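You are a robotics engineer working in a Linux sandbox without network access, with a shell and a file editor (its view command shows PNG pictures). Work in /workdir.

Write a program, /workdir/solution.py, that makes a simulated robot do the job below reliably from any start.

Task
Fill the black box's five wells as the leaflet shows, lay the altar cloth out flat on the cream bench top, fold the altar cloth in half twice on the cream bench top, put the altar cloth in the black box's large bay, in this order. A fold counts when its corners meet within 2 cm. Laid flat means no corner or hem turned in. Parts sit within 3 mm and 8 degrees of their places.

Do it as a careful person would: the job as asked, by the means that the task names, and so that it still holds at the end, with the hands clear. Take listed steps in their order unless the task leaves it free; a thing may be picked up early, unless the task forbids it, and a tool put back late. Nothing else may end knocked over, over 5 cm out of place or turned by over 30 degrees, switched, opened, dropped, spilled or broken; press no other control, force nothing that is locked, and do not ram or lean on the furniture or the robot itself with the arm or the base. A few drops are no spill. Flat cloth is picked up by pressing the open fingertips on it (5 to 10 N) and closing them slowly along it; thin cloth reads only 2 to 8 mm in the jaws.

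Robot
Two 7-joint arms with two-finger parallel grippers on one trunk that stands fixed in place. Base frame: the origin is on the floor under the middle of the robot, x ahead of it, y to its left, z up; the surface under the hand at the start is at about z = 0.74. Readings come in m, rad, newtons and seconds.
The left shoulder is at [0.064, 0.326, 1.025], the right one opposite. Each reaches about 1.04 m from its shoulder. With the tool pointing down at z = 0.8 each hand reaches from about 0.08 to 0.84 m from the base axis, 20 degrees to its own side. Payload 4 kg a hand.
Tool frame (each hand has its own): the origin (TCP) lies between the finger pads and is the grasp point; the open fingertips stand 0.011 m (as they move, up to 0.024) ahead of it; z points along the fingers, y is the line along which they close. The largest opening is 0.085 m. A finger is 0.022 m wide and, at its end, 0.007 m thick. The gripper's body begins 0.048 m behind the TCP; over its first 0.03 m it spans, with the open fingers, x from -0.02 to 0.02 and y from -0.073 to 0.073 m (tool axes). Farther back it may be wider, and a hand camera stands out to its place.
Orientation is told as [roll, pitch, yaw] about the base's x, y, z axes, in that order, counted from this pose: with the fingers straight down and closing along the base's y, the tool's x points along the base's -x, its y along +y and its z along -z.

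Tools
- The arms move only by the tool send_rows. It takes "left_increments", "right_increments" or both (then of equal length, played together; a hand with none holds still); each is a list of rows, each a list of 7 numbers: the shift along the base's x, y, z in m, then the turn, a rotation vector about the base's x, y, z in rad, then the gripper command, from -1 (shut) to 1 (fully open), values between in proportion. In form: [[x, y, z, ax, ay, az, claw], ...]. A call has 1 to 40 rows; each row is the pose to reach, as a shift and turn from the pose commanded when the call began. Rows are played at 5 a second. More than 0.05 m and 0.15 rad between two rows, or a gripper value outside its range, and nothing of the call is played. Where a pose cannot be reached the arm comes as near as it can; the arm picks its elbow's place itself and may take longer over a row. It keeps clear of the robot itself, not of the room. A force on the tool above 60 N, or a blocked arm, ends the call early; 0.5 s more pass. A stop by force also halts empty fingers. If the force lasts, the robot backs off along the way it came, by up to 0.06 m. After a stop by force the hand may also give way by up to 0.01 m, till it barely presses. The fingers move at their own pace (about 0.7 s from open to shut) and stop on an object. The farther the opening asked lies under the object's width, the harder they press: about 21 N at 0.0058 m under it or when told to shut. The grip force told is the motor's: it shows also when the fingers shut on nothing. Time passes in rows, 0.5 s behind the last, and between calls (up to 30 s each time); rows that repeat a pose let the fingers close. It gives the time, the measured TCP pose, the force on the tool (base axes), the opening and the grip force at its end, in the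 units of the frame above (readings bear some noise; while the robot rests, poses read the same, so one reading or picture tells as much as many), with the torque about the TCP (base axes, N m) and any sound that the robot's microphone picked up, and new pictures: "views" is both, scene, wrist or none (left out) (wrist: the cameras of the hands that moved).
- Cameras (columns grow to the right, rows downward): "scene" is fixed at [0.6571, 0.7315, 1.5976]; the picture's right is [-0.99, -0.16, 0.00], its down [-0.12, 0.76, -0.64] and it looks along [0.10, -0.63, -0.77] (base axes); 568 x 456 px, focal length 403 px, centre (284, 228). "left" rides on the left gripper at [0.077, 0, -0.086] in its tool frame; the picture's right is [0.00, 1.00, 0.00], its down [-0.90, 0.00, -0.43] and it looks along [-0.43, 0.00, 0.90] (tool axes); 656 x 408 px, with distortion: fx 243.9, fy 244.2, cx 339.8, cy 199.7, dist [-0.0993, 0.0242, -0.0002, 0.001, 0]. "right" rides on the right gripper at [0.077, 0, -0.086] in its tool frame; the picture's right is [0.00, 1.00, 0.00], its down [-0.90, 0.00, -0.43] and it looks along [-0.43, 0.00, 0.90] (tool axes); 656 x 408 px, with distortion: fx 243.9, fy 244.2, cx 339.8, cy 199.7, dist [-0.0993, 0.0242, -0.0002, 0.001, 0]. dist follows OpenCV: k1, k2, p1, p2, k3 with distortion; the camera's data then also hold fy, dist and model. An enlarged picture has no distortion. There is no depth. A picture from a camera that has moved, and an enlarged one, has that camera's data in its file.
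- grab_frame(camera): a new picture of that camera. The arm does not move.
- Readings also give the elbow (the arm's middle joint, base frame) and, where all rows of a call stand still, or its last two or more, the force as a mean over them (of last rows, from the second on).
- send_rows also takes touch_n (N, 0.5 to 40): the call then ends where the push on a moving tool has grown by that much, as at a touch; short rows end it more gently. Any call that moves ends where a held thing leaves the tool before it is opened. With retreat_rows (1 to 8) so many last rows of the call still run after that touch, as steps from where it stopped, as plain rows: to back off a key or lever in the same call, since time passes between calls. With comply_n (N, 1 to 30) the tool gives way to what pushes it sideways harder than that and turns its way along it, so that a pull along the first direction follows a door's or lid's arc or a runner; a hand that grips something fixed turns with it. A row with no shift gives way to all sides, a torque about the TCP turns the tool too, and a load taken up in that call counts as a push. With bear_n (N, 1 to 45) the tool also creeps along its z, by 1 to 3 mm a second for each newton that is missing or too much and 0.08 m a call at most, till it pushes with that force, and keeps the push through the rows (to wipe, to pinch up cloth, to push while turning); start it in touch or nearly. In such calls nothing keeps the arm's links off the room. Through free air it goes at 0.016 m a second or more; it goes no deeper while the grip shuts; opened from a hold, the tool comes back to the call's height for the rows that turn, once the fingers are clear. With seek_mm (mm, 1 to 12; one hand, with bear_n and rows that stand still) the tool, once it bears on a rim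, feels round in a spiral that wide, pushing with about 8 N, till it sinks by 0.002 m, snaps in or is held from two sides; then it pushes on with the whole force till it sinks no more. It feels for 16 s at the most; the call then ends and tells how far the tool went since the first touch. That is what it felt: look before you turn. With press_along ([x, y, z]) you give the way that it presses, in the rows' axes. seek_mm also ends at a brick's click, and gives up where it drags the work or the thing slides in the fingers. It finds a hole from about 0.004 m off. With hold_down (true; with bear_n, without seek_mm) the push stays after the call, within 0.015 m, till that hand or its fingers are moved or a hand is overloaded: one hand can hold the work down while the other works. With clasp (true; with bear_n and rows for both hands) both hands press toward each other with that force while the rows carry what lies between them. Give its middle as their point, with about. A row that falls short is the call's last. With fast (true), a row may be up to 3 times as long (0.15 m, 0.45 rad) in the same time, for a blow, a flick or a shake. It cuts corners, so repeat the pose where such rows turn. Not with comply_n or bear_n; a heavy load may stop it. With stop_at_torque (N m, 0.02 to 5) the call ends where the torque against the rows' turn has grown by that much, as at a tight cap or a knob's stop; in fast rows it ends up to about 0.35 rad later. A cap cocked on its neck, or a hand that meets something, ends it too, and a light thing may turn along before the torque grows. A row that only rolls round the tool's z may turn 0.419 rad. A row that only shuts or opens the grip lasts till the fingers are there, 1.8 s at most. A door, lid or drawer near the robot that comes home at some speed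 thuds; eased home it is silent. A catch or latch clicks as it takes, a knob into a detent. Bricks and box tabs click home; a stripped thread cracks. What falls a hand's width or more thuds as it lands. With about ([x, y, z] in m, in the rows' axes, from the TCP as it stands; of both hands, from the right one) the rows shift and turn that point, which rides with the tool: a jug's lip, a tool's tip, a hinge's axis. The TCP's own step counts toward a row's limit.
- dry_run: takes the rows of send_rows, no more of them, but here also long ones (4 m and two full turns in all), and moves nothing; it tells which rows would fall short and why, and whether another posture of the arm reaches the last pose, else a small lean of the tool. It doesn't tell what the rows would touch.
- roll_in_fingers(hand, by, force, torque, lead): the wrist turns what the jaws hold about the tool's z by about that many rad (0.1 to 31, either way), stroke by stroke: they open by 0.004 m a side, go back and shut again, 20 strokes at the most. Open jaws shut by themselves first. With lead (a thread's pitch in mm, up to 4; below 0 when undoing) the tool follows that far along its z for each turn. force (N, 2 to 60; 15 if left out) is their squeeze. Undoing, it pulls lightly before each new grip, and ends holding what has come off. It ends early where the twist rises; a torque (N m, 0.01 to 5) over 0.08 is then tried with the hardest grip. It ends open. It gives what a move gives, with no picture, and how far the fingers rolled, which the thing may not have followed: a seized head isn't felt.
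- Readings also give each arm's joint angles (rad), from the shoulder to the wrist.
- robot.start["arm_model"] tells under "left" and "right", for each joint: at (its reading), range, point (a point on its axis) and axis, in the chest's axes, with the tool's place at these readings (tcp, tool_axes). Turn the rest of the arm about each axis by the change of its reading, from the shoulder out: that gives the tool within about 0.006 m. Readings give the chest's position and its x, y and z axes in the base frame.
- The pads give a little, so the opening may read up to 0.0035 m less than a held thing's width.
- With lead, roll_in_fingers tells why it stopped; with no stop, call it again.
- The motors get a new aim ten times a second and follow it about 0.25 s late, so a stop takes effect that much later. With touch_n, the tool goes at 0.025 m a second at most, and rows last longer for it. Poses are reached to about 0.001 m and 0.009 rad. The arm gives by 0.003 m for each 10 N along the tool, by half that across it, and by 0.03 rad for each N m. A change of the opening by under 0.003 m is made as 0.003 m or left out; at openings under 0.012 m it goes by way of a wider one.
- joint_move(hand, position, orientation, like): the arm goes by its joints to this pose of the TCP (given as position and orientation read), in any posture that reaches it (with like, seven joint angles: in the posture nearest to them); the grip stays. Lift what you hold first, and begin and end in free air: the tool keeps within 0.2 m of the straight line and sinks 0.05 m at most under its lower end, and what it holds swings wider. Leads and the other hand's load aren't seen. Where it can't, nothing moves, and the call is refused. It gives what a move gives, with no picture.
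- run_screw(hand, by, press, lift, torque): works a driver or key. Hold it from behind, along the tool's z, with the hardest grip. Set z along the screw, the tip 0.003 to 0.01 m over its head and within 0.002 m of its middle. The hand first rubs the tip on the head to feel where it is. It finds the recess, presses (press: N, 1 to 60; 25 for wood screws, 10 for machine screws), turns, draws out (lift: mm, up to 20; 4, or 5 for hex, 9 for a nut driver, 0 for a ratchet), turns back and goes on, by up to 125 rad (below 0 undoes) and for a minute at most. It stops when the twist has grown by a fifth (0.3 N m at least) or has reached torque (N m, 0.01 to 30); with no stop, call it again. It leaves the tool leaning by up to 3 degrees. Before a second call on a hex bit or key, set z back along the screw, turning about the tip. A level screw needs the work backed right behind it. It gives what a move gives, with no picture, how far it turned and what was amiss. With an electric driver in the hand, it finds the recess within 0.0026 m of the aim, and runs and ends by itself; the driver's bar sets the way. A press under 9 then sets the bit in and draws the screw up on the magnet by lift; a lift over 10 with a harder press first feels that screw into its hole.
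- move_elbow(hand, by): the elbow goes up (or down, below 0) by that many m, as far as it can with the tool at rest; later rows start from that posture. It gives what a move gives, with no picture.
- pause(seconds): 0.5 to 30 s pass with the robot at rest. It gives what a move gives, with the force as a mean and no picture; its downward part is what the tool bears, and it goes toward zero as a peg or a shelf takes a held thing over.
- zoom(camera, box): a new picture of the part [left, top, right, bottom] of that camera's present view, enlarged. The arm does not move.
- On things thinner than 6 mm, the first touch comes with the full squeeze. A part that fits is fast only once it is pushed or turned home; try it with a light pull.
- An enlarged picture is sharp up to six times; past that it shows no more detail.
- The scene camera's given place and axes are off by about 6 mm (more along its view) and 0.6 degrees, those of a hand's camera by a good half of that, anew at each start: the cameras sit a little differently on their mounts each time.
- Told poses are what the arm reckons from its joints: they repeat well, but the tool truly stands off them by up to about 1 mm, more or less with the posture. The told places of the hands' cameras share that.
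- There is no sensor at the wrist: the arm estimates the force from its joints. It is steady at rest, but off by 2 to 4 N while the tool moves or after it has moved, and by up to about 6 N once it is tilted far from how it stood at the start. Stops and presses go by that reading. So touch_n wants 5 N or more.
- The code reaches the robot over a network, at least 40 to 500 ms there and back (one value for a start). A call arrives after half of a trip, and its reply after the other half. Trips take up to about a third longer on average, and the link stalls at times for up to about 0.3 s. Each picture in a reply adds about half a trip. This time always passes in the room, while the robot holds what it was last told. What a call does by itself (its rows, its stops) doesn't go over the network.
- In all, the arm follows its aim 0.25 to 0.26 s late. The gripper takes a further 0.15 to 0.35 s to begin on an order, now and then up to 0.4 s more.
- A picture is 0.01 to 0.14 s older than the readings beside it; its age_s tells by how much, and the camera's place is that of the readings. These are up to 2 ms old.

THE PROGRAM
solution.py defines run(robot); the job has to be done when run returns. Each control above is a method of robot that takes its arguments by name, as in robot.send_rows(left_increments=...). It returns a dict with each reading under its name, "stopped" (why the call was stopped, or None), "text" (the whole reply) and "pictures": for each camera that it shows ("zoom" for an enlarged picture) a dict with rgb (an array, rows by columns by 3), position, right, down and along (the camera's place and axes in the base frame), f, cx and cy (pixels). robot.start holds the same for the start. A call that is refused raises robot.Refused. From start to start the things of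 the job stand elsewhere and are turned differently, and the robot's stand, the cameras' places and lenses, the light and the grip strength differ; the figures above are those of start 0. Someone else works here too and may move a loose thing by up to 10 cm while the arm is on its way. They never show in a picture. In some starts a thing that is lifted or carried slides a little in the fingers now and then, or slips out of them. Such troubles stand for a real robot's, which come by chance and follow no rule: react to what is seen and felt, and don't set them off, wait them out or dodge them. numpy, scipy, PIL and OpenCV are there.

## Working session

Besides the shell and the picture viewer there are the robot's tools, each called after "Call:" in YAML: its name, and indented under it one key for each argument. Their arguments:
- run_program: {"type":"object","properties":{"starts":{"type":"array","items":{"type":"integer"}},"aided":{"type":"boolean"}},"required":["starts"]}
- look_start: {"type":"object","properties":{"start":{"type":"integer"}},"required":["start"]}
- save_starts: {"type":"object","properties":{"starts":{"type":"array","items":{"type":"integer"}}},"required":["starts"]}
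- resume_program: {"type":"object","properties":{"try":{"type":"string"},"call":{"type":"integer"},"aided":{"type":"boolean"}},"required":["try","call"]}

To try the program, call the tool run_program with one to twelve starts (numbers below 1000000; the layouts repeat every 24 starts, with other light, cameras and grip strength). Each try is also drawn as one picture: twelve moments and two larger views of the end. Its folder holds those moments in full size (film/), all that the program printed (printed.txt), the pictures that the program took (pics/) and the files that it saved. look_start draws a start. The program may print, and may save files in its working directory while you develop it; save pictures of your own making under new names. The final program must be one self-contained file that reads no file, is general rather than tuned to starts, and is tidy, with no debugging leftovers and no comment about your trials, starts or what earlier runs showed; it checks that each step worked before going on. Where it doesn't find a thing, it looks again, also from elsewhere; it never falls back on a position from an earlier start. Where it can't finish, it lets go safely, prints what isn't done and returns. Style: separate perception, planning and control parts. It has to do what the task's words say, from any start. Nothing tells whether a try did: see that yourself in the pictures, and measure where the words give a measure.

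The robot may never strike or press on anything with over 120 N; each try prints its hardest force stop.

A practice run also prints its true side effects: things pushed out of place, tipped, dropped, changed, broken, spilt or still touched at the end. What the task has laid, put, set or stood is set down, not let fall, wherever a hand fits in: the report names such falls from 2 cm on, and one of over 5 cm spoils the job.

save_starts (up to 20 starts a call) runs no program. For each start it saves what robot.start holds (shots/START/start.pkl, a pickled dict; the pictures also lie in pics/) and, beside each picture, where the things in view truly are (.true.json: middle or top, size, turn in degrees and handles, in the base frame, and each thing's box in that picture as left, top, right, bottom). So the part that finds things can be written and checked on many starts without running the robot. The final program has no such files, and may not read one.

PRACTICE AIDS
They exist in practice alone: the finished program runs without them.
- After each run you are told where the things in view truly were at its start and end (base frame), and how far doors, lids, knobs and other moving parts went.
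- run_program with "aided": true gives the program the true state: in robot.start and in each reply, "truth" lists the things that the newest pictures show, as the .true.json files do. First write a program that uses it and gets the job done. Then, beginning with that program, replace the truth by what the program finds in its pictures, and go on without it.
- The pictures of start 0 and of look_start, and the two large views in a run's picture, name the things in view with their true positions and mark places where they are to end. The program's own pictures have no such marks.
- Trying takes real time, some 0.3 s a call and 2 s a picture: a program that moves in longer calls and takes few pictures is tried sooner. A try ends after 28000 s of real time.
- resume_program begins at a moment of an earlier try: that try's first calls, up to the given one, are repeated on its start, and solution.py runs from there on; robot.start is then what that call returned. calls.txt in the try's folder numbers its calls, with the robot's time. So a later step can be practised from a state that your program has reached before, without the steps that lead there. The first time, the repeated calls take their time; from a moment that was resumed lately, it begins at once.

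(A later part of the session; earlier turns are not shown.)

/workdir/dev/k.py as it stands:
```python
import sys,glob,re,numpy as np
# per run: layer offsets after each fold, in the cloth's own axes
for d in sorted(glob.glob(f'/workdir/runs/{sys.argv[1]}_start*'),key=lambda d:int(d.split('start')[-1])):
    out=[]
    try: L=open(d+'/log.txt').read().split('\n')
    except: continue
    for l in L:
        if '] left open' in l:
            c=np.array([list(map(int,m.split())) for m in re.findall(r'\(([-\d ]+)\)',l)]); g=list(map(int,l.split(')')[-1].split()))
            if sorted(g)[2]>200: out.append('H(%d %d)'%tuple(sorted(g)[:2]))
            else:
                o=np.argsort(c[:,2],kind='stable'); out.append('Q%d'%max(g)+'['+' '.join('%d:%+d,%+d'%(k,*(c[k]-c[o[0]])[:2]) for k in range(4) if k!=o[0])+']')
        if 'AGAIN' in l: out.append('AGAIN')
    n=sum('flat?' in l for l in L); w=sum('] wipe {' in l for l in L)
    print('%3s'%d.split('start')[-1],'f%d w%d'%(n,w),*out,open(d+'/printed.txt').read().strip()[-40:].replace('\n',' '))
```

Call:
run_program:
  starts: [128,130,44,37,14,16,22,119,145,150,155,162]
  aided: true

```text
start 128: the program ran to its end; ended at 391 s after 194 calls; force stops 0; side effects: none; picture: runs/120_start128/film.png
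truly, at the start (base frame, m): altar kit box middle [0.735, -0.328, 0.757], turned -110.0 degrees; votive candle middle [0.531, -0.289, 0.769], turned -89.0 degrees; moon oil bottle middle [0.663, -0.066, 0.779], turned -89.0 degrees; rose salt jar middle [0.534, -0.389, 0.771], turned -90.0 degrees; jade point middle [0.549, -0.214, 0.776], turned -67.0 degrees; incense tube middle [0.543, -0.345, 0.772], turned -92.0 degrees; altar cloth middle [0.677, 0.399, 0.761], its own corners [[0.578, 0.473, 0.742], [0.596, 0.326, 0.741], [0.648, 0.278, 0.741], [0.799, 0.43, 0.741]], 33% lying open; cream bench top top [0.85, 0.1, 0.74], turned -180.0 degrees; black box's large bay top [0.743, -0.303, 0.744], turned 160.0 degrees
truly, at the end (base frame, m): altar kit box middle [0.735, -0.325, 0.757], turned -109.0 degrees; votive candle middle [0.776, -0.451, 0.781], turned -89.0 degrees; moon oil bottle middle [0.736, -0.436, 0.791], turned -94.0 degrees; rose salt jar middle [0.697, -0.423, 0.783], turned -160.0 degrees; jade point middle [0.659, -0.409, 0.788], turned -79.0 degrees; incense tube middle [0.623, -0.397, 0.784], turned -92.0 degrees; altar cloth middle [0.741, -0.297, 0.748], its own corners [[0.655, -0.347, 0.746], [0.652, -0.354, 0.747], [0.651, -0.35, 0.752], [0.656, -0.348, 0.745]], 27% lying open; cream bench top top [0.85, 0.1, 0.74], turned -180.0 degrees; black box's large bay top [0.743, -0.3, 0.744], turned 161.0 degrees
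The job is done.

start 130: the program ran to its end; ended at 353 s after 187 calls; force stops 0; side effects: none; picture: runs/120_start130/film.png
truly, at the start (base frame, m): altar kit box middle [0.745, -0.335, 0.757], turned -88.0 degrees; votive candle middle [0.596, -0.27, 0.769], turned -90.0 degrees; moon oil bottle middle [0.611, -0.131, 0.779], turned -124.0 degrees; rose salt jar middle [0.709, -0.553, 0.771], turned -118.0 degrees; jade point middle [0.716, -0.137, 0.776], turned -77.0 degrees; incense tube middle [0.576, -0.345, 0.772], turned -81.0 degrees; altar cloth middle [0.727, 0.349, 0.761], its own corners [[0.628, 0.423, 0.742], [0.646, 0.275, 0.741], [0.698, 0.228, 0.741], [0.849, 0.38, 0.741]], 33% lying open; cream bench top top [0.9, 0.05, 0.74], turned 180.0 degrees; black box's large bay top [0.744, -0.309, 0.744], turned -178.0 degrees
truly, at the end (base frame, m): altar kit box middle [0.747, -0.335, 0.757], turned -88.0 degrees; votive candle middle [0.833, -0.436, 0.781], turned -80.0 degrees; moon oil bottle middle [0.79, -0.439, 0.791], turned -125.0 degrees; rose salt jar middle [0.75, -0.44, 0.783], turned -118.0 degrees; jade point middle [0.708, -0.441, 0.788], turned -58.0 degrees; incense tube middle [0.669, -0.443, 0.784], turned -81.0 degrees; altar cloth middle [0.747, -0.303, 0.749], its own corners [[0.683, -0.378, 0.746], [0.684, -0.386, 0.746], [0.68, -0.381, 0.753], [0.685, -0.379, 0.745]], 26% lying open; cream bench top top [0.9, 0.05, 0.74], turned 180.0 degrees; black box's large bay top [0.746, -0.309, 0.744], turned -178.0 degrees
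The job is done.

start 44: the program ran to its end; ended at 347 s after 171 calls; force stops 0; side effects: none; picture: runs/120_start44/film.png
truly, at the start (base frame, m): altar kit box middle [0.765, -0.293, 0.757], turned -91.0 degrees; votive candle middle [0.615, -0.321, 0.769], turned -114.0 degrees; moon oil bottle middle [0.582, -0.135, 0.779], turned -119.0 degrees; rose salt jar middle [0.604, -0.476, 0.771], turned -101.0 degrees; jade point middle [0.593, -0.264, 0.776], turned -79.0 degrees; incense tube middle [0.589, -0.385, 0.772], turned -108.0 degrees; altar cloth middle [0.727, 0.349, 0.761], its own corners [[0.628, 0.423, 0.742], [0.646, 0.275, 0.741], [0.698, 0.228, 0.741], [0.849, 0.38, 0.741]], 33% lying open; cream bench top top [0.9, 0.05, 0.74], turned 180.0 degrees; black box's large bay top [0.765, -0.267, 0.744], turned 179.0 degrees
truly, at the end (base frame, m): altar kit box middle [0.764, -0.29, 0.757], turned -91.0 degrees; votive candle middle [0.842, -0.397, 0.781], turned -154.0 degrees; moon oil bottle middle [0.8, -0.396, 0.791], turned -120.0 degrees; rose salt jar middle [0.759, -0.395, 0.783], turned -101.0 degrees; jade point middle [0.718, -0.394, 0.788], turned -61.0 degrees; incense tube middle [0.679, -0.393, 0.784], turned -107.0 degrees; altar cloth middle [0.768, -0.26, 0.748], its own corners [[0.697, -0.332, 0.747], [0.7, -0.341, 0.746], [0.697, -0.334, 0.753], [0.698, -0.332, 0.745]], 26% lying open; cream bench top top [0.9, 0.05, 0.74], turned 180.0 degrees; black box's large bay top [0.764, -0.264, 0.744], turned 179.0 degrees
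The job is done.

start 37: the program ran to its end; ended at 381 s after 186 calls; force stops 0; side effects: none; picture: runs/120_start37/film.png
truly, at the start (base frame, m): altar kit box middle [0.752, -0.389, 0.757], turned -93.0 degrees; votive candle middle [0.594, -0.416, 0.769], turned -94.0 degrees; moon oil bottle middle [0.585, -0.331, 0.779], turned -83.0 degrees; rose salt jar middle [0.548, -0.54, 0.771], turned -105.0 degrees; jade point middle [0.651, -0.203, 0.776], turned -63.0 degrees; incense tube middle [0.542, -0.44, 0.772], turned -104.0 degrees; altar cloth middle [0.677, 0.299, 0.761], its own corners [[0.578, 0.373, 0.742], [0.596, 0.225, 0.741], [0.648, 0.178, 0.741], [0.799, 0.33, 0.741]], 33% lying open; cream bench top top [0.85, 0.0, 0.74], turned 180.0 degrees; black box's large bay top [0.753, -0.363, 0.744], turned 177.0 degrees
truly, at the end (base frame, m): altar kit box middle [0.752, -0.389, 0.757], turned -93.0 degrees; votive candle middle [0.829, -0.498, 0.781], turned -114.0 degrees; moon oil bottle middle [0.787, -0.496, 0.791], turned -82.0 degrees; rose salt jar middle [0.745, -0.494, 0.783], turned -105.0 degrees; jade point middle [0.705, -0.492, 0.788], turned -63.0 degrees; incense tube middle [0.666, -0.491, 0.784], turned -103.0 degrees; altar cloth middle [0.755, -0.36, 0.748], its own corners [[0.684, -0.433, 0.747], [0.683, -0.439, 0.747], [0.681, -0.436, 0.752], [0.685, -0.431, 0.745]], 27% lying open; cream bench top top [0.85, 0.0, 0.74], turned 180.0 degrees; black box's large bay top [0.754, -0.363, 0.744], turned 177.0 degrees
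The job is done.

start 14: the program ran to its end; ended at 415 s after 223 calls; force stops 0; side effects: none; picture: runs/120_start14/film.png
truly, at the start (base frame, m): altar kit box middle [0.767, -0.223, 0.757], turned -98.0 degrees; votive candle middle [0.586, -0.327, 0.769], turned -82.0 degrees; moon oil bottle middle [0.587, -0.146, 0.779], turned -82.0 degrees; rose salt jar middle [0.693, -0.415, 0.771], turned -111.0 degrees; jade point middle [0.6, -0.27, 0.776], turned -71.0 degrees; incense tube middle [0.718, -0.508, 0.772], turned -73.0 degrees; altar cloth middle [0.727, 0.349, 0.761], its own corners [[0.628, 0.423, 0.742], [0.646, 0.276, 0.741], [0.698, 0.228, 0.741], [0.849, 0.38, 0.741]], 33% lying open; cream bench top top [0.9, 0.05, 0.74], turned -180.0 degrees; black box's large bay top [0.771, -0.197, 0.744], turned 172.0 degrees
truly, at the end (base frame, m): altar kit box middle [0.768, -0.22, 0.757], turned -98.0 degrees; votive candle middle [0.834, -0.334, 0.781], turned -102.0 degrees; moon oil bottle middle [0.792, -0.329, 0.791], turned -82.0 degrees; rose salt jar middle [0.752, -0.323, 0.783], turned -111.0 degrees; jade point middle [0.711, -0.318, 0.788], turned -68.0 degrees; incense tube middle [0.672, -0.312, 0.784], turned -73.0 degrees; altar cloth middle [0.77, -0.193, 0.748], its own corners [[0.693, -0.258, 0.746], [0.688, -0.262, 0.746], [0.69, -0.254, 0.751], [0.695, -0.262, 0.745]], 27% lying open; cream bench top top [0.9, 0.05, 0.74], turned -180.0 degrees; black box's large bay top [0.772, -0.194, 0.744], turned 172.0 degrees
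The job is done.

start 16: the program ran to its end; ended at 481 s after 234 calls; force stops 0; side effects: ak cloth is still touched; picture: runs/120_start16/film.png
truly, at the start (base frame, m): altar kit box middle [0.387, -0.71, 0.757], turned -116.0 degrees; votive candle middle [0.175, -0.656, 0.769], turned -153.0 degrees; moon oil bottle middle [0.322, -0.527, 0.779], turned -107.0 degrees; rose salt jar middle [0.191, -0.828, 0.771], turned -146.0 degrees; jade point middle [0.23, -0.593, 0.776], turned -116.0 degrees; incense tube middle [0.154, -0.755, 0.772], turned -102.0 degrees; altar cloth middle [0.761, -0.267, 0.761], its own corners [[0.743, -0.145, 0.742], [0.652, -0.262, 0.741], [0.655, -0.333, 0.741], [0.869, -0.331, 0.741]], 33% lying open; cream bench top top [0.672, -0.601, 0.74], turned 135.0 degrees; black box's large bay top [0.399, -0.687, 0.744], turned 154.0 degrees
truly, at the end (base frame, m): altar kit box middle [0.39, -0.711, 0.757], turned -116.0 degrees; votive candle middle [0.417, -0.84, 0.781], turned -153.0 degrees; moon oil bottle middle [0.379, -0.822, 0.791], turned 113.0 degrees; rose salt jar middle [0.342, -0.804, 0.783], turned -146.0 degrees; jade point middle [0.305, -0.786, 0.788], turned -145.0 degrees; incense tube middle [0.271, -0.769, 0.784], turned -102.0 degrees; altar cloth middle [0.58, -0.281, 0.744], its own corners [[0.512, -0.211, 0.737], [0.505, -0.208, 0.732], [0.504, -0.209, 0.742], [0.515, -0.21, 0.734]], 27% lying open; cream bench top top [0.672, -0.601, 0.74], turned 135.0 degrees; black box's large bay top [0.401, -0.687, 0.744], turned 154.0 degrees

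start 22: the program ran to its end; ended at 349 s after 182 calls; force stops 0; side effects: none; picture: runs/120_start22/film.png
truly, at the start (base frame, m): altar kit box middle [0.749, -0.249, 0.757], turned -92.0 degrees; votive candle middle [0.585, -0.2, 0.769], turned -75.0 degrees; moon oil bottle middle [0.6, -0.142, 0.779], turned -109.0 degrees; rose salt jar middle [0.595, -0.387, 0.771], turned -60.0 degrees; jade point middle [0.632, -0.057, 0.776], turned -61.0 degrees; incense tube middle [0.599, -0.322, 0.772], turned -101.0 degrees; altar cloth middle [0.727, 0.449, 0.761], its own corners [[0.628, 0.523, 0.742], [0.646, 0.375, 0.741], [0.698, 0.328, 0.741], [0.849, 0.48, 0.741]], 33% lying open; cream bench top top [0.9, 0.15, 0.74], turned 180.0 degrees; black box's large bay top [0.75, -0.223, 0.744], turned 178.0 degrees
truly, at the end (base frame, m): altar kit box middle [0.751, -0.255, 0.757], turned -92.0 degrees; votive candle middle [0.828, -0.363, 0.781], turned -85.0 degrees; moon oil bottle middle [0.786, -0.362, 0.791], turned -108.0 degrees; rose salt jar middle [0.745, -0.36, 0.783], turned -59.0 degrees; jade point middle [0.704, -0.359, 0.788], turned -62.0 degrees; incense tube middle [0.665, -0.357, 0.784], turned -102.0 degrees; altar cloth middle [0.745, -0.229, 0.748], its own corners [[0.679, -0.304, 0.747], [0.678, -0.309, 0.748], [0.677, -0.302, 0.752], [0.678, -0.309, 0.745]], 26% lying open; cream bench top top [0.9, 0.15, 0.74], turned 180.0 degrees; black box's large bay top [0.752, -0.229, 0.744], turned 178.0 degrees
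The job is done.

start 119: the program ran to its end; ended at 432 s after 230 calls; force stops 0; side effects: none; picture: runs/120_start119/film.png
truly, at the start (base frame, m): altar kit box middle [0.749, -0.297, 0.757], turned -95.0 degrees; votive candle middle [0.575, -0.327, 0.769], turned -93.0 degrees; moon oil bottle middle [0.652, -0.113, 0.779], turned -79.0 degrees; rose salt jar middle [0.708, -0.51, 0.771], turned -103.0 degrees; jade point middle [0.595, -0.278, 0.776], turned -70.0 degrees; incense tube middle [0.572, -0.376, 0.772], turned -98.0 degrees; altar cloth middle [0.727, 0.349, 0.761], its own corners [[0.628, 0.423, 0.742], [0.646, 0.275, 0.741], [0.698, 0.228, 0.741], [0.849, 0.38, 0.741]], 33% lying open; cream bench top top [0.9, 0.05, 0.74], turned 180.0 degrees; black box's large bay top [0.751, -0.271, 0.744], turned 175.0 degrees
truly, at the end (base frame, m): altar kit box middle [0.748, -0.296, 0.757], turned -96.0 degrees; votive candle middle [0.818, -0.408, 0.781], turned 177.0 degrees; moon oil bottle middle [0.777, -0.403, 0.791], turned -83.0 degrees; rose salt jar middle [0.736, -0.399, 0.783], turned -107.0 degrees; jade point middle [0.695, -0.396, 0.788], turned -65.0 degrees; incense tube middle [0.657, -0.392, 0.784], turned -98.0 degrees; altar cloth middle [0.747, -0.27, 0.748], its own corners [[0.674, -0.342, 0.746], [0.673, -0.342, 0.748], [0.671, -0.339, 0.752], [0.675, -0.343, 0.745]], 27% lying open; cream bench top top [0.9, 0.05, 0.74], turned 180.0 degrees; black box's large bay top [0.751, -0.27, 0.744], turned 174.0 degrees
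The job is done.

start 145: the program ran to its end; ended at 432 s after 237 calls; force stops 0; side effects: none; picture: runs/120_start145/film.png
truly, at the start (base frame, m): altar kit box middle [0.777, -0.287, 0.757], turned -93.0 degrees; votive candle middle [0.584, -0.336, 0.769], turned -88.0 degrees; moon oil bottle middle [0.59, -0.274, 0.779], turned -99.0 degrees; rose salt jar middle [0.646, -0.513, 0.771], turned -117.0 degrees; jade point middle [0.601, -0.149, 0.776], turned -100.0 degrees; incense tube middle [0.605, -0.385, 0.772], turned -84.0 degrees; altar cloth middle [0.727, 0.349, 0.761], its own corners [[0.628, 0.423, 0.742], [0.646, 0.276, 0.741], [0.698, 0.228, 0.741], [0.849, 0.38, 0.741]], 33% lying open; cream bench top top [0.9, 0.05, 0.74], turned -180.0 degrees; black box's large bay top [0.778, -0.261, 0.744], turned 177.0 degrees
truly, at the end (base frame, m): altar kit box middle [0.779, -0.284, 0.757], turned -94.0 degrees; votive candle middle [0.853, -0.393, 0.781], turned 5.0 degrees; moon oil bottle middle [0.811, -0.391, 0.791], turned -99.0 degrees; rose salt jar middle [0.77, -0.388, 0.783], turned -117.0 degrees; jade point middle [0.729, -0.386, 0.788], turned -123.0 degrees; incense tube middle [0.691, -0.383, 0.784], turned -83.0 degrees; altar cloth middle [0.777, -0.258, 0.748], its own corners [[0.706, -0.33, 0.747], [0.705, -0.332, 0.748], [0.705, -0.325, 0.753], [0.705, -0.334, 0.745]], 27% lying open; cream bench top top [0.9, 0.05, 0.74], turned -180.0 degrees; black box's large bay top [0.78, -0.258, 0.744], turned 176.0 degrees
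The job is done.

start 150: the program ran to its end; ended at 359 s after 171 calls; force stops 0; side effects: none; picture: runs/120_start150/film.png
truly, at the start (base frame, m): altar kit box middle [0.712, -0.288, 0.757], turned -88.0 degrees; votive candle middle [0.562, -0.375, 0.769], turned -106.0 degrees; moon oil bottle middle [0.551, -0.239, 0.779], turned -92.0 degrees; rose salt jar middle [0.647, -0.486, 0.771], turned -102.0 degrees; jade point middle [0.563, -0.319, 0.776], turned -70.0 degrees; incense tube middle [0.564, -0.458, 0.772], turned -87.0 degrees; altar cloth middle [0.677, 0.299, 0.761], its own corners [[0.578, 0.373, 0.742], [0.596, 0.225, 0.741], [0.648, 0.178, 0.741], [0.799, 0.33, 0.741]], 33% lying open; cream bench top top [0.85, 0.0, 0.74], turned 180.0 degrees; black box's large bay top [0.711, -0.262, 0.744], turned -178.0 degrees
truly, at the end (base frame, m): altar kit box middle [0.712, -0.288, 0.757], turned -88.0 degrees; votive candle middle [0.796, -0.391, 0.781], turned -126.0 degrees; moon oil bottle middle [0.754, -0.391, 0.791], turned -92.0 degrees; rose salt jar middle [0.713, -0.392, 0.783], turned -102.0 degrees; jade point middle [0.672, -0.394, 0.788], turned -58.0 degrees; incense tube middle [0.633, -0.395, 0.784], turned -86.0 degrees; altar cloth middle [0.708, -0.255, 0.749], its own corners [[0.645, -0.334, 0.747], [0.646, -0.34, 0.747], [0.642, -0.333, 0.753], [0.646, -0.331, 0.745]], 27% lying open; cream bench top top [0.85, 0.0, 0.74], turned 180.0 degrees; black box's large bay top [0.711, -0.262, 0.744], turned -178.0 degrees
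The job is done.

start 155: the program ran to its end; ended at 365 s after 176 calls; force stops 0; side effects: none; picture: runs/120_start155/film.png
truly, at the start (base frame, m): altar kit box middle [0.762, -0.319, 0.757], turned -83.0 degrees; votive candle middle [0.548, -0.337, 0.769], turned -104.0 degrees; moon oil bottle middle [0.566, -0.14, 0.779], turned -123.0 degrees; rose salt jar middle [0.679, -0.601, 0.771], turned -96.0 degrees; jade point middle [0.598, -0.425, 0.776], turned -93.0 degrees; incense tube middle [0.544, -0.468, 0.772], turned -76.0 degrees; altar cloth middle [0.677, 0.299, 0.761], its own corners [[0.578, 0.373, 0.742], [0.596, 0.225, 0.741], [0.648, 0.178, 0.741], [0.799, 0.33, 0.741]], 33% lying open; cream bench top top [0.85, 0.0, 0.74], turned 180.0 degrees; black box's large bay top [0.76, -0.293, 0.744], turned -173.0 degrees
truly, at the end (base frame, m): altar kit box middle [0.763, -0.319, 0.757], turned -83.0 degrees; votive candle middle [0.856, -0.414, 0.781], turned -103.0 degrees; moon oil bottle middle [0.814, -0.419, 0.791], turned -123.0 degrees; rose salt jar middle [0.773, -0.423, 0.783], turned -96.0 degrees; jade point middle [0.733, -0.428, 0.788], turned -53.0 degrees; incense tube middle [0.694, -0.433, 0.784], turned -76.0 degrees; altar cloth middle [0.759, -0.288, 0.748], its own corners [[0.704, -0.373, 0.747], [0.703, -0.377, 0.747], [0.695, -0.369, 0.753], [0.704, -0.373, 0.745]], 28% lying open; cream bench top top [0.85, 0.0, 0.74], turned 180.0 degrees; black box's large bay top [0.76, -0.293, 0.744], turned -173.0 degrees
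The job is done.

start 162: the program ran to its end; ended at 383 s after 187 calls; force stops 0; side effects: none; picture: runs/120_start162/film.png
truly, at the start (base frame, m): altar kit box middle [0.697, -0.356, 0.757], turned -89.0 degrees; votive candle middle [0.549, -0.37, 0.769], turned -88.0 degrees; moon oil bottle middle [0.559, -0.249, 0.779], turned -94.0 degrees; rose salt jar middle [0.642, -0.544, 0.771], turned -111.0 degrees; jade point middle [0.553, -0.32, 0.776], turned -73.0 degrees; incense tube middle [0.53, -0.446, 0.772], turned -58.0 degrees; altar cloth middle [0.677, 0.299, 0.761], its own corners [[0.578, 0.373, 0.742], [0.596, 0.225, 0.741], [0.648, 0.178, 0.741], [0.799, 0.33, 0.741]], 33% lying open; cream bench top top [0.85, 0.0, 0.74], turned 180.0 degrees; black box's large bay top [0.697, -0.33, 0.744], turned -179.0 degrees
truly, at the end (base frame, m): altar kit box middle [0.697, -0.358, 0.757], turned -90.0 degrees; votive candle middle [0.778, -0.463, 0.781], turned -125.0 degrees; moon oil bottle middle [0.736, -0.463, 0.791], turned -85.0 degrees; rose salt jar middle [0.695, -0.463, 0.783], turned -103.0 degrees; jade point middle [0.654, -0.463, 0.788], turned -119.0 degrees; incense tube middle [0.615, -0.464, 0.784], turned -56.0 degrees; altar cloth middle [0.692, -0.328, 0.748], its own corners [[0.627, -0.404, 0.747], [0.629, -0.409, 0.747], [0.627, -0.403, 0.753], [0.624, -0.407, 0.745]], 26% lying open; cream bench top top [0.85, 0.0, 0.74], turned 180.0 degrees; black box's large bay top [0.697, -0.332, 0.744], turned -180.0 degrees
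The job is done.
```

```bash
cd /workdir; python3 dev/k.py 120; python3 dev/f4.py 120; python3 dev/f5.py 120; cut -c1-220 runs/120_start16/log.txt | grep -v "^\[ *[0-9]\{1,2\}\.[0-9]\]" | tail -90
```

```text
 14 f5 w12 AGAIN H(11 12) Q16[0:-8,+6 2:-3,+4 3:-4,+16] Q11[0:-2,+4 1:-7,+0 2:-5,+8] The job is done.
 16 f7 w14 AGAIN H(6 12) Q13[0:-2,+10 2:+3,+3 3:-4,+11] 
 22 f5 w7 H(7 9) Q11[0:-10,+4 2:-5,-1 3:-5,+4] Q10[0:+1,+5 1:+0,+0 2:-1,+7] The job is done.
 37 f3 w6 H(8 10) Q17[0:-12,+1 2:-2,-3 3:-15,+6] Q9[0:-1,-2 1:-2,-8 2:-4,-5] The job is done.
 44 f3 w6 H(8 10) Q17[0:-14,-1 2:-7,-3 3:-17,+3] Q10[0:-1,+0 1:+2,-9 2:-1,-2] The job is done.
119 f5 w13 AGAIN H(9 13) Q13[0:+1,-2 1:+5,+0 2:+3,-6] Q9[0:-1,+1 1:-2,+1 2:-4,+4] The job is done.
128 f4 w7 H(7 12) Q16[0:-12,+3 2:-1,-2 3:-14,+5] Q9[0:-1,+1 1:-4,-6 2:-5,-2] The job is done.
130 f3 w6 H(9 10) Q19[0:-13,+3 2:-5,-2 3:-18,+5] Q10[0:-2,+1 1:-1,-7 2:-5,-2] The job is done.
145 f6 w8 H(3 10) Q12[0:-7,-3 2:-5,-3 3:-5,-1] Q12[0:+1,+4 1:+0,+2 2:+0,+9] The job is done.
150 f3 w6 H(7 10) Q17[0:-14,-3 2:-8,-6 3:-17,+1] Q10[0:-1,-3 1:+0,-9 2:-4,-2] The job is done.
155 f3 w6 H(8 10) Q14[0:+1,-4 1:+13,-4 2:+6,-8] Q13[0:+0,+0 1:-1,-4 2:-9,+4] The job is done.
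162 f6 w8 H(2 10) Q11[0:-11,+3 2:-6,-1 3:-10,+4] Q9[0:+3,+3 1:+5,-2 2:+3,+4] The job is done.
run      draw over(L,R) | grip z | lift: hem-far dx,z | lower moved in lay | held-low x,z | after: low moved, up-low (x,y,z) top | after slide gaps top
120/14  d 85 y 166 ov 25/23 | lift -172/-156 154/153 | lay +3/+7 | held -40/-32 42/40 w314 | rel +0/+0 x +11/ +6 y  -2/ +1 z  3/11 top 20 | [12, 12] 19
120/22  d 85 y  89 ov 23/24 | lift -168/-164 151/148 | lay +7/+3 | held -42/-36 39/39 w315 | rel +1/-1 x  +0/ +2 y  -5/ -1 z  6/10 top 10 | [7, 12] 7
120/37  d 58 y  35 ov 29/25 | lift -171/-166 150/150 | lay +3/+6 | held -39/-39 44/44 w311 | rel +0/+0 x  +5/ -1 y  +5/ +1 z  5/11 top 11 | [9, 14] 8
120/44  d 81 y  84 ov 28/27 | lift -173/-167 148/151 | lay +4/+7 | held -40/-38 44/42 w314 | rel +0/+1 x  +4/ +0 y  +7/ +2 z  3/11 top 11 | [8, 16] 12
120/119 d 57 y  54 ov 28/28 | lift -170/-170 150/151 | lay +1/+5 | held -41/-40 47/43 w306 | rel +0/-1 x  +0/ +1 y  +3/ +8 z  9/11 top 11 | [9, 20] 9
120/128 d 58 y  36 ov 25/27 | lift -168/-167 148/152 | lay +2/+6 | held -41/-38 38/43 w317 | rel +0/+0 x  +2/ +0 y  +2/ +6 z  7/11 top 11 | [8, 18] 8
120/130 d 81 y  85 ov 32/28 | lift -171/-165 153/155 | lay +4/+6 | held -39/-37 46/45 w309 | rel +0/+0 x  +5/ +0 y  +6/ +3 z  6/11 top 11 | [6, 15] 9
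120/145 d 83 y  79 ov 25/26 | lift -169/-164 154/155 | lay +5/+2 | held -42/-35 41/45 w315 | rel +0/+1 x  +2/ +2 y  -1/ +0 z  3/11 top 11 | [4, 13] 6
120/150 d 57 y  39 ov 29/27 | lift -173/-167 150/151 | lay +0/+5 | held -40/-39 44/44 w310 | rel +0/+0 x  +5/ -2 y  +4/ +2 z  4/11 top 11 | [6, 14] 5
120/155 d 57 y  36 ov 28/26 | lift -174/-166 149/152 | lay +2/+7 | held -40/-39 42/41 w309 | rel +0/+1 x  +5/ -2 y  +4/ +1 z  5/11 top 11 | [6, 13] 8
120/162 d 60 y  19 ov 24/23 | lift -165/-163 154/154 | lay +4/+1 | held -42/-35 44/40 w316 | rel +0/+0 x  +0/ +2 y  +1/ +0 z  3/11 top 11 | [3, 11] 6
120/14        11     21    -10      6    -16     35     22     -5     -4     -8     13     -0     20
120/22       -16    -21     18     -3    -10      3     -3      2     -4     -3    -13     -3     10
120/37        41     23    -13     13      6     22     16     -8     -3    -10     10      3     11
120/44        29     25    -20      3      0     19     16     -6     -0     -7     10      4     11
120/119       28     23    -20      0     16     16     33     -5     -5     -8     13      6     11
120/128       23     18    -23     -6      6      9     28     -3      0     -3     13      4     11
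120/130       31     31    -15     13      6     26     19     -7     -3    -11      6      4     11
120/145       -9     -5      5     -3    -10      6      3     -3     -1     -3    -10     -0     11
120/150       33     25    -18      6      0     19     19     -7     -1     -8     16      3     11
120/155       36     31    -21      6     -6     19     13     -8     -1    -10     16      2     11
120/162      -10    -11     15      3      0      6     13      0     -2     -0    -10      0     11
          shear0  shear   side   far0   farL   hemL   hemE   yfar  yhemL  yhemE    ROT     dy    top
mean        17.9   14.5   -9.3    3.5   -0.6   16.6   16.3   -4.5   -2.2   -6.5    5.9    2.1   11.7
sd          19.5   17.2   14.1    6.0    8.8    9.1    9.7    3.1    1.5    3.5   10.5    2.5    2.6
corr ROT    0.89   0.93  -0.95   0.38   0.33   0.70   0.76  -0.83   0.10  -0.74   1.00   0.71   0.27
corr dy     0.83   0.79  -0.84   0.28   0.82   0.34   0.77  -0.68   0.18  -0.54   0.71   1.00  -0.25
['shear'] [ 0.57 -2.33] 3.8
['shear', 'yhemE'] [0.67 0.62 0.16] 3.7
['farL', 'hemE'] [ -0.3    0.99 -10.5 ] 6.5
['shear', 'farL', 'hemE'] [ 0.46 -0.22  0.38 -7.07] 3.1
['shear', 'farL', 'hemE', 'yfar', 'yhemE'] [ 0.4  -0.22  0.41 -0.32  0.02 -8.05] 3.1
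[190.6] flat? False 0.65 dep 0.094 (766 -144 m1.0) (599 -198 m0.9) (525 -463 m0.8) (802 -449 m0.9)
[190.6] wipe {'right': ([0.549, -0.448], [0.692, -0.528]), 'left': ([0.621, -0.216], [0.493, -0.33])}
[202.9] wiped open 0.86 top 0.767 (719 -140 1) (467 -332 1) (688 -560 1) (847 -427 1) 317 421 314 318 392 207
[208.4] survey open 0.9 top 0.767 (716 -140 1) (463 -331 1) (664 -564 1) (849 -424 1) 317 427 314 308 397 232
[208.4] flat? False 0.87 dep 0.041 (846 -424 m0.9) (714 -143 m1.0) (464 -332 m0.7) (664 -563 m0.6)
[208.4] wipe {'right': ([0.822, -0.41], [0.858, -0.362]), 'left': ([0.492, -0.334], [0.461, -0.362])}
[222.3] wiped open 0.97 top 0.75 (669 -150 1) (436 -361 4) (663 -577 1) (894 -369 1) 314 427 314 313 458 311
[227.9] survey open 0.98 top 0.75 (664 -151 1) (434 -362 1) (656 -575 1) (882 -369 1) 312 424 308 308 448 306
[227.9] flat? True 0.94 dep 0.006 (879 -370 m0.9) (664 -154 m1.0) (434 -363 m0.6) (657 -574 m0.7)
[227.9] carry first_fold None [[0.0194, 0.0458], [0.3346, 0.0572], [0.3463, 0.3626], [0.0393, 0.3577]]
[227.9] wipe {'left': ([0.687, -0.208], [0.647, -0.154]), 'right': ([0.481, -0.388], [0.452, -0.35])}
[239.9] wiped open 0.97 top 0.748 (624 -104 -14) (412 -330 -16) (634 -533 1) (853 -314 1) 310 429 311 301 442 310
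[245.2] survey open 0.96 top 0.746 (625 -107 -21) (412 -330 -18) (634 -531 1) (852 -313 1) 308 425 307 300 441 308
[245.2] fit [0.6254, -0.3182, 0.0091, -0.0489] [0.0013, 0.003, 0.004]
[245.2] carry first_fold None [[-0.0299, 0.3641], [-0.0271, 0.0511], [0.2858, 0.0692], [0.2829, 0.3822]]
[245.2] wipe {'left': ([0.644, -0.155], [0.658, -0.143]), 'right': ([0.451, -0.35], [0.463, -0.339])}
[256.4] wiped open 0.96 top 0.749 (642 -94 -14) (422 -319 -16) (631 -524 1) (858 -314 1) 315 430 309 293 436 309
[261.5] survey open 0.96 top 0.748 (641 -95 -15) (424 -317 -23) (631 -524 1) (858 -314 1) 311 429 309 294 435 309
[261.5] fit [0.6327, -0.3102, -0.0349, -0.0419] [0.001, 0.0032, 0.0045]
[261.5] carry first_fold None [[-0.0237, 0.3828], [-0.0346, 0.07], [0.2786, 0.0722], [0.2895, 0.385]]
[261.5] wipe {'left': ([0.66, -0.146], [0.66, -0.141]), 'right': ([0.46, -0.332], [0.465, -0.336])}
[272.1] wiped open 0.97 top 0.749 (641 -92 -14) (423 -319 -19) (631 -522 1) (859 -312 1) 315 430 310 291 437 310
[276.5] survey open 0.95 top 0.747 (641 -93 -17) (425 -317 -25) (631 -521 1) (859 -311 1) 311 428 309 291 435 310
[276.5] fit [0.6326, -0.3076, -0.0329, -0.0447] [0.0011, 0.0031, 0.0041]
[276.5] carry first_fold None [[-0.026, 0.3838], [-0.0363, 0.071], [0.277, 0.0747], [0.2873, 0.3875]]
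[276.5] wipe {'left': ([0.659, -0.144], [0.662, -0.139]), 'right': ([0.459, -0.33], [0.467, -0.335])}
[288.3] wiped open 0.97 top 0.75 (644 -89 -14) (426 -317 -18) (631 -519 1) (859 -311 1) 315 430 309 288 433 309
[293.6] survey open 0.95 top 0.747 (644 -91 -18) (427 -314 -28) (631 -518 1) (860 -310 1) 311 428 308 290 434 309
[293.6] fit [0.6341, -0.3048, -0.0364, -0.0421] [0.0011, 0.0031, 0.0038]
[293.6] carry first_fold None [[-0.0263, 0.3878], [-0.0377, 0.075], [0.2755, 0.0768], [0.2869, 0.3895]]
[293.6] wipe {'left': ([0.662, -0.141], [0.664, -0.138]), 'right': ([0.461, -0.327], [0.468, -0.333])}
[305.6] wiped open 0.98 top 0.748 (645 -88 -14) (425 -314 -16) (631 -518 1) (860 -310 1) 315 430 309 290 435 309
[310.8] survey open 0.95 top 0.747 (646 -90 -17) (430 -314 -30) (631 -518 1) (860 -310 1) 311 429 307 288 431 309
[310.8] fit [0.6347, -0.3041, -0.0391, -0.0381] [0.001, 0.0031, 0.0042]
[310.8] carry first_fold None [[-0.026, 0.3898], [-0.0382, 0.077], [0.275, 0.0767], [0.2872, 0.3895]]
[310.8] wipe {'left': ([0.663, -0.14], [0.663, -0.138]), 'right': ([0.462, -0.325], [0.468, -0.333])}
[322.0] wiped open 0.97 top 0.748 (646 -89 -15) (424 -312 -14) (631 -518 1) (860 -310 1) 315 430 308 292 436 309
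[327.2] survey open 0.95 top 0.747 (646 -90 -17) (430 -314 -31) (631 -518 1) (860 -310 1) 311 429 307 288 431 309
[327.2] fit [0.6346, -0.304, -0.0392, -0.0385] [0.0011, 0.0032, 0.0038]
[327.2] AGAIN after 1
[330.2] survey open 0.95 top 0.747 (646 -90 -17) (430 -314 -31) (631 -518 1) (860 -310 1) 311 429 307 288 431 309
[330.2] flat? False 0.92 dep 0.009 (858 -311 m0.9) (631 -517 m0.8)
[330.2] wipe {'right': ([0.633, -0.489], [0.681, -0.539])}
[341.9] wiped open 0.99 top 0.75 (619 -131 1) (435 -386 1) (682 -569 1) (872 -317 1) 314 443 314 307 442 316
[345.1] survey open 0.99 top 0.749 (619 -131 1) (435 -386 1) (684 -567 1) (872 -318 1) 314 441 315 308 442 312
[345.1] flat? True 0.96 dep 0.005 (869 -317 m0.9) (620 -133 m1.0) (436 -385 m0.6) (685 -565 m0.8)
[345.1] wipe {'right': ([0.682, -0.537], [0.66, -0.56]), 'left': ([0.624, -0.161], [0.66, -0.163])}
[356.8] wiped open 0.99 top 0.752 (661 -134 1) (442 -365 1) (661 -588 1) (879 -361 1) 318 454 315 313 437 315
[361.9] survey open 0.98 top 0.751 (660 -136 1) (442 -365 1) (659 -584 1) (879 -363 1) 316 448 315 308 437 312
[361.9] flat? True 0.97 dep 0.005 (876 -364 m0.9) (659 -138 m1.0) (443 -365 m0.8) (659 -583 m0.8)
[361.9] carry first_fold None [[0.029, 0.0518], [0.343, 0.0507], [0.339, 0.3636], [0.0234, 0.3686]]
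[361.9] wipe {'left': ([0.684, -0.19], [0.645, -0.156]), 'right': ([0.492, -0.389], [0.45, -0.352])}
[373.6] wiped open 0.98 top 0.745 (626 -106 -14) (409 -327 -15) (621 -548 1) (846 -327 1) 310 442 312 307 437 315
[378.4] survey open 0.97 top 0.747 (627 -108 -19) (409 -330 -20) (620 -546 1) (844 -326 1) 311 439 308 303 436 314
[378.4] fit [0.62, -0.3249, 0.0044, 0.0044] [0.0007, 0.0015, 0.0033]
[378.4] carry first_fold ['left', 'right'] [[-0.0284, 0.3646], [-0.027, 0.0516], [0.286, 0.0516], [0.2846, 0.3646]]
[391.3] flap [('left', 0.002, ([-0.5, -0.2,  1.9])), ('right', 0.002, ([ 1. , -1.5,  0.4]))]
[391.3]  open 0.98 top 0.763 (620 -104 23) (402 -319 22) (616 -545 1) (842 -325 1) 306 442 314 312 441 315
[394.9] lifted True open 0.58 top 0.896 (650 -129 152) (428 -353 156) (544 -469 1) (766 -249 1) 315 387 225 226 386 313
[394.9] [([-1.8, -4.5,  2.1]), ([ 2.3,  1.9, -2.3])]
[394.9] fit [0.5978, -0.3013, 0.0194, 0.0] [0.0005, 0.0014, 0.0021]
[394.9] lower layer [[-0.003, 0.0022], [0.0014, -0.002], [0.0035, 0.0002], [-0.0009, 0.0044]] plan [[0.6523, -0.1359], [0.4321, -0.3584], [0.5429, -0.469], [0.763, -0.2465]]
[398.6] laid True open 0.51 top 0.783 (727 -203 43) (537 -457 43) (548 -471 1) (767 -249 1) 317 325 74 46 313 312
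[398.6] [([-3.7, -3.3,  0.5]), ([2.2, 2.9, 0.6])]
[412.1] left open 0.51 top 0.751 (768 -245 6) (554 -472 11) (548 -471 1) (767 -249 1) 312 315 6 12 309 312
[415.1] survey open 0.51 top 0.751 (768 -245 6) (554 -472 11) (548 -471 1) (767 -249 1) 312 315 6 12 309 312
[415.1] beyond [0.01, 0.0065]
[415.1] neat? [0.3177, 0.1578, 0.3153, 0.1559] 0.0035 gaps [0.0, 0.0, 0.0, 0.0] [[0.6542, -0.1387], [0.4364, -0.37], [0.5528, -0.4766], [0.7676, -0.2458]]
[415.1] lines 0
[415.1] carry second_fold None [[0.0215, 0.364], [0.0308, 0.0465], [0.1884, 0.0532], [0.1774, 0.3683]]
[415.1] wipe {'right': ([0.603, -0.308], [0.62, -0.325])}
[429.5] wiped open 0.51 top 0.751 (679 -494 7) (464 -270 4) (466 -270 -10) (676 -493 1) 310 310 7 14 308 307
[432.0] survey open 0.51 top 0.748 (677 -494 6) (462 -268 3) (465 -269 -11) (674 -492 1) 312 310 6 14 308 306
[432.0] fit [0.6228, -0.3243, -0.022, 0.0] [0.0007, 0.0017, 0.0028]
[432.0] carry second_fold ['right'] [[0.2906, 0.2849], [-0.027, 0.2928], [-0.0288, 0.1351], [0.2865, 0.129]]
[443.1] flap [('right', 0.0029, ([ 1.8, -3.4,  3. ]))]
[443.1]  open 0.51 top 0.762 (676 -493 7) (460 -266 13) (460 -260 6) (673 -491 1) 313 318 7 9 310 314
[446.7] lifted True open 0.31 top 0.891 (635 -454 6) (523 -333 147) (513 -311 144) (633 -454 1) 217 233 5 24 219 235
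[446.7] [([-0.5,  0.9, -0.9])]
[446.7] fit [0.6383, -0.3436, -0.0024, 0.0] [0.0004, 0.0012, 0.0018]
[446.7] lower layer [[0.0014, -0.006], [0.0017, -0.0063], [0.002, -0.006], [0.0017, -0.0058]] plan [[0.6348, -0.4484], [0.7478, -0.341], [0.6382, -0.226], [0.5254, -0.3349]]
[450.5] laid True open 0.24 top 0.784 (635 -455 6) (638 -454 28) (628 -443 39) (633 -454 1) 22 36 5 18 27 40
[450.5] [([-0.5, -0.1, -0.4])]
[458.5] left open 0.27 top 0.761 (635 -455 2) (637 -465 1) (640 -462 8) (633 -454 1) 10 10 2 8 12 13
[461.6] survey open 0.27 top 0.761 (635 -455 2) (637 -465 1) (640 -462 8) (633 -454 1) 10 10 2 8 12 13
[461.6] beyond [0.0106]
[461.6] neat? [0.1578, 0.1601, 0.1615, 0.1577] 0.0045 gaps [0.0, 0.0] [[0.6387, -0.4666], [0.7587, -0.364], [0.6544, -0.2425], [0.5333, -0.3493]]
[461.6] lines 0
[465.4] carry stow None [[0.2422, 0.1211], [0.2545, 0.2784], [0.0949, 0.2907], [0.0847, 0.1296]]
[465.4] wipe {'right': ([0.646, -0.356], [0.574, -0.284])}
```

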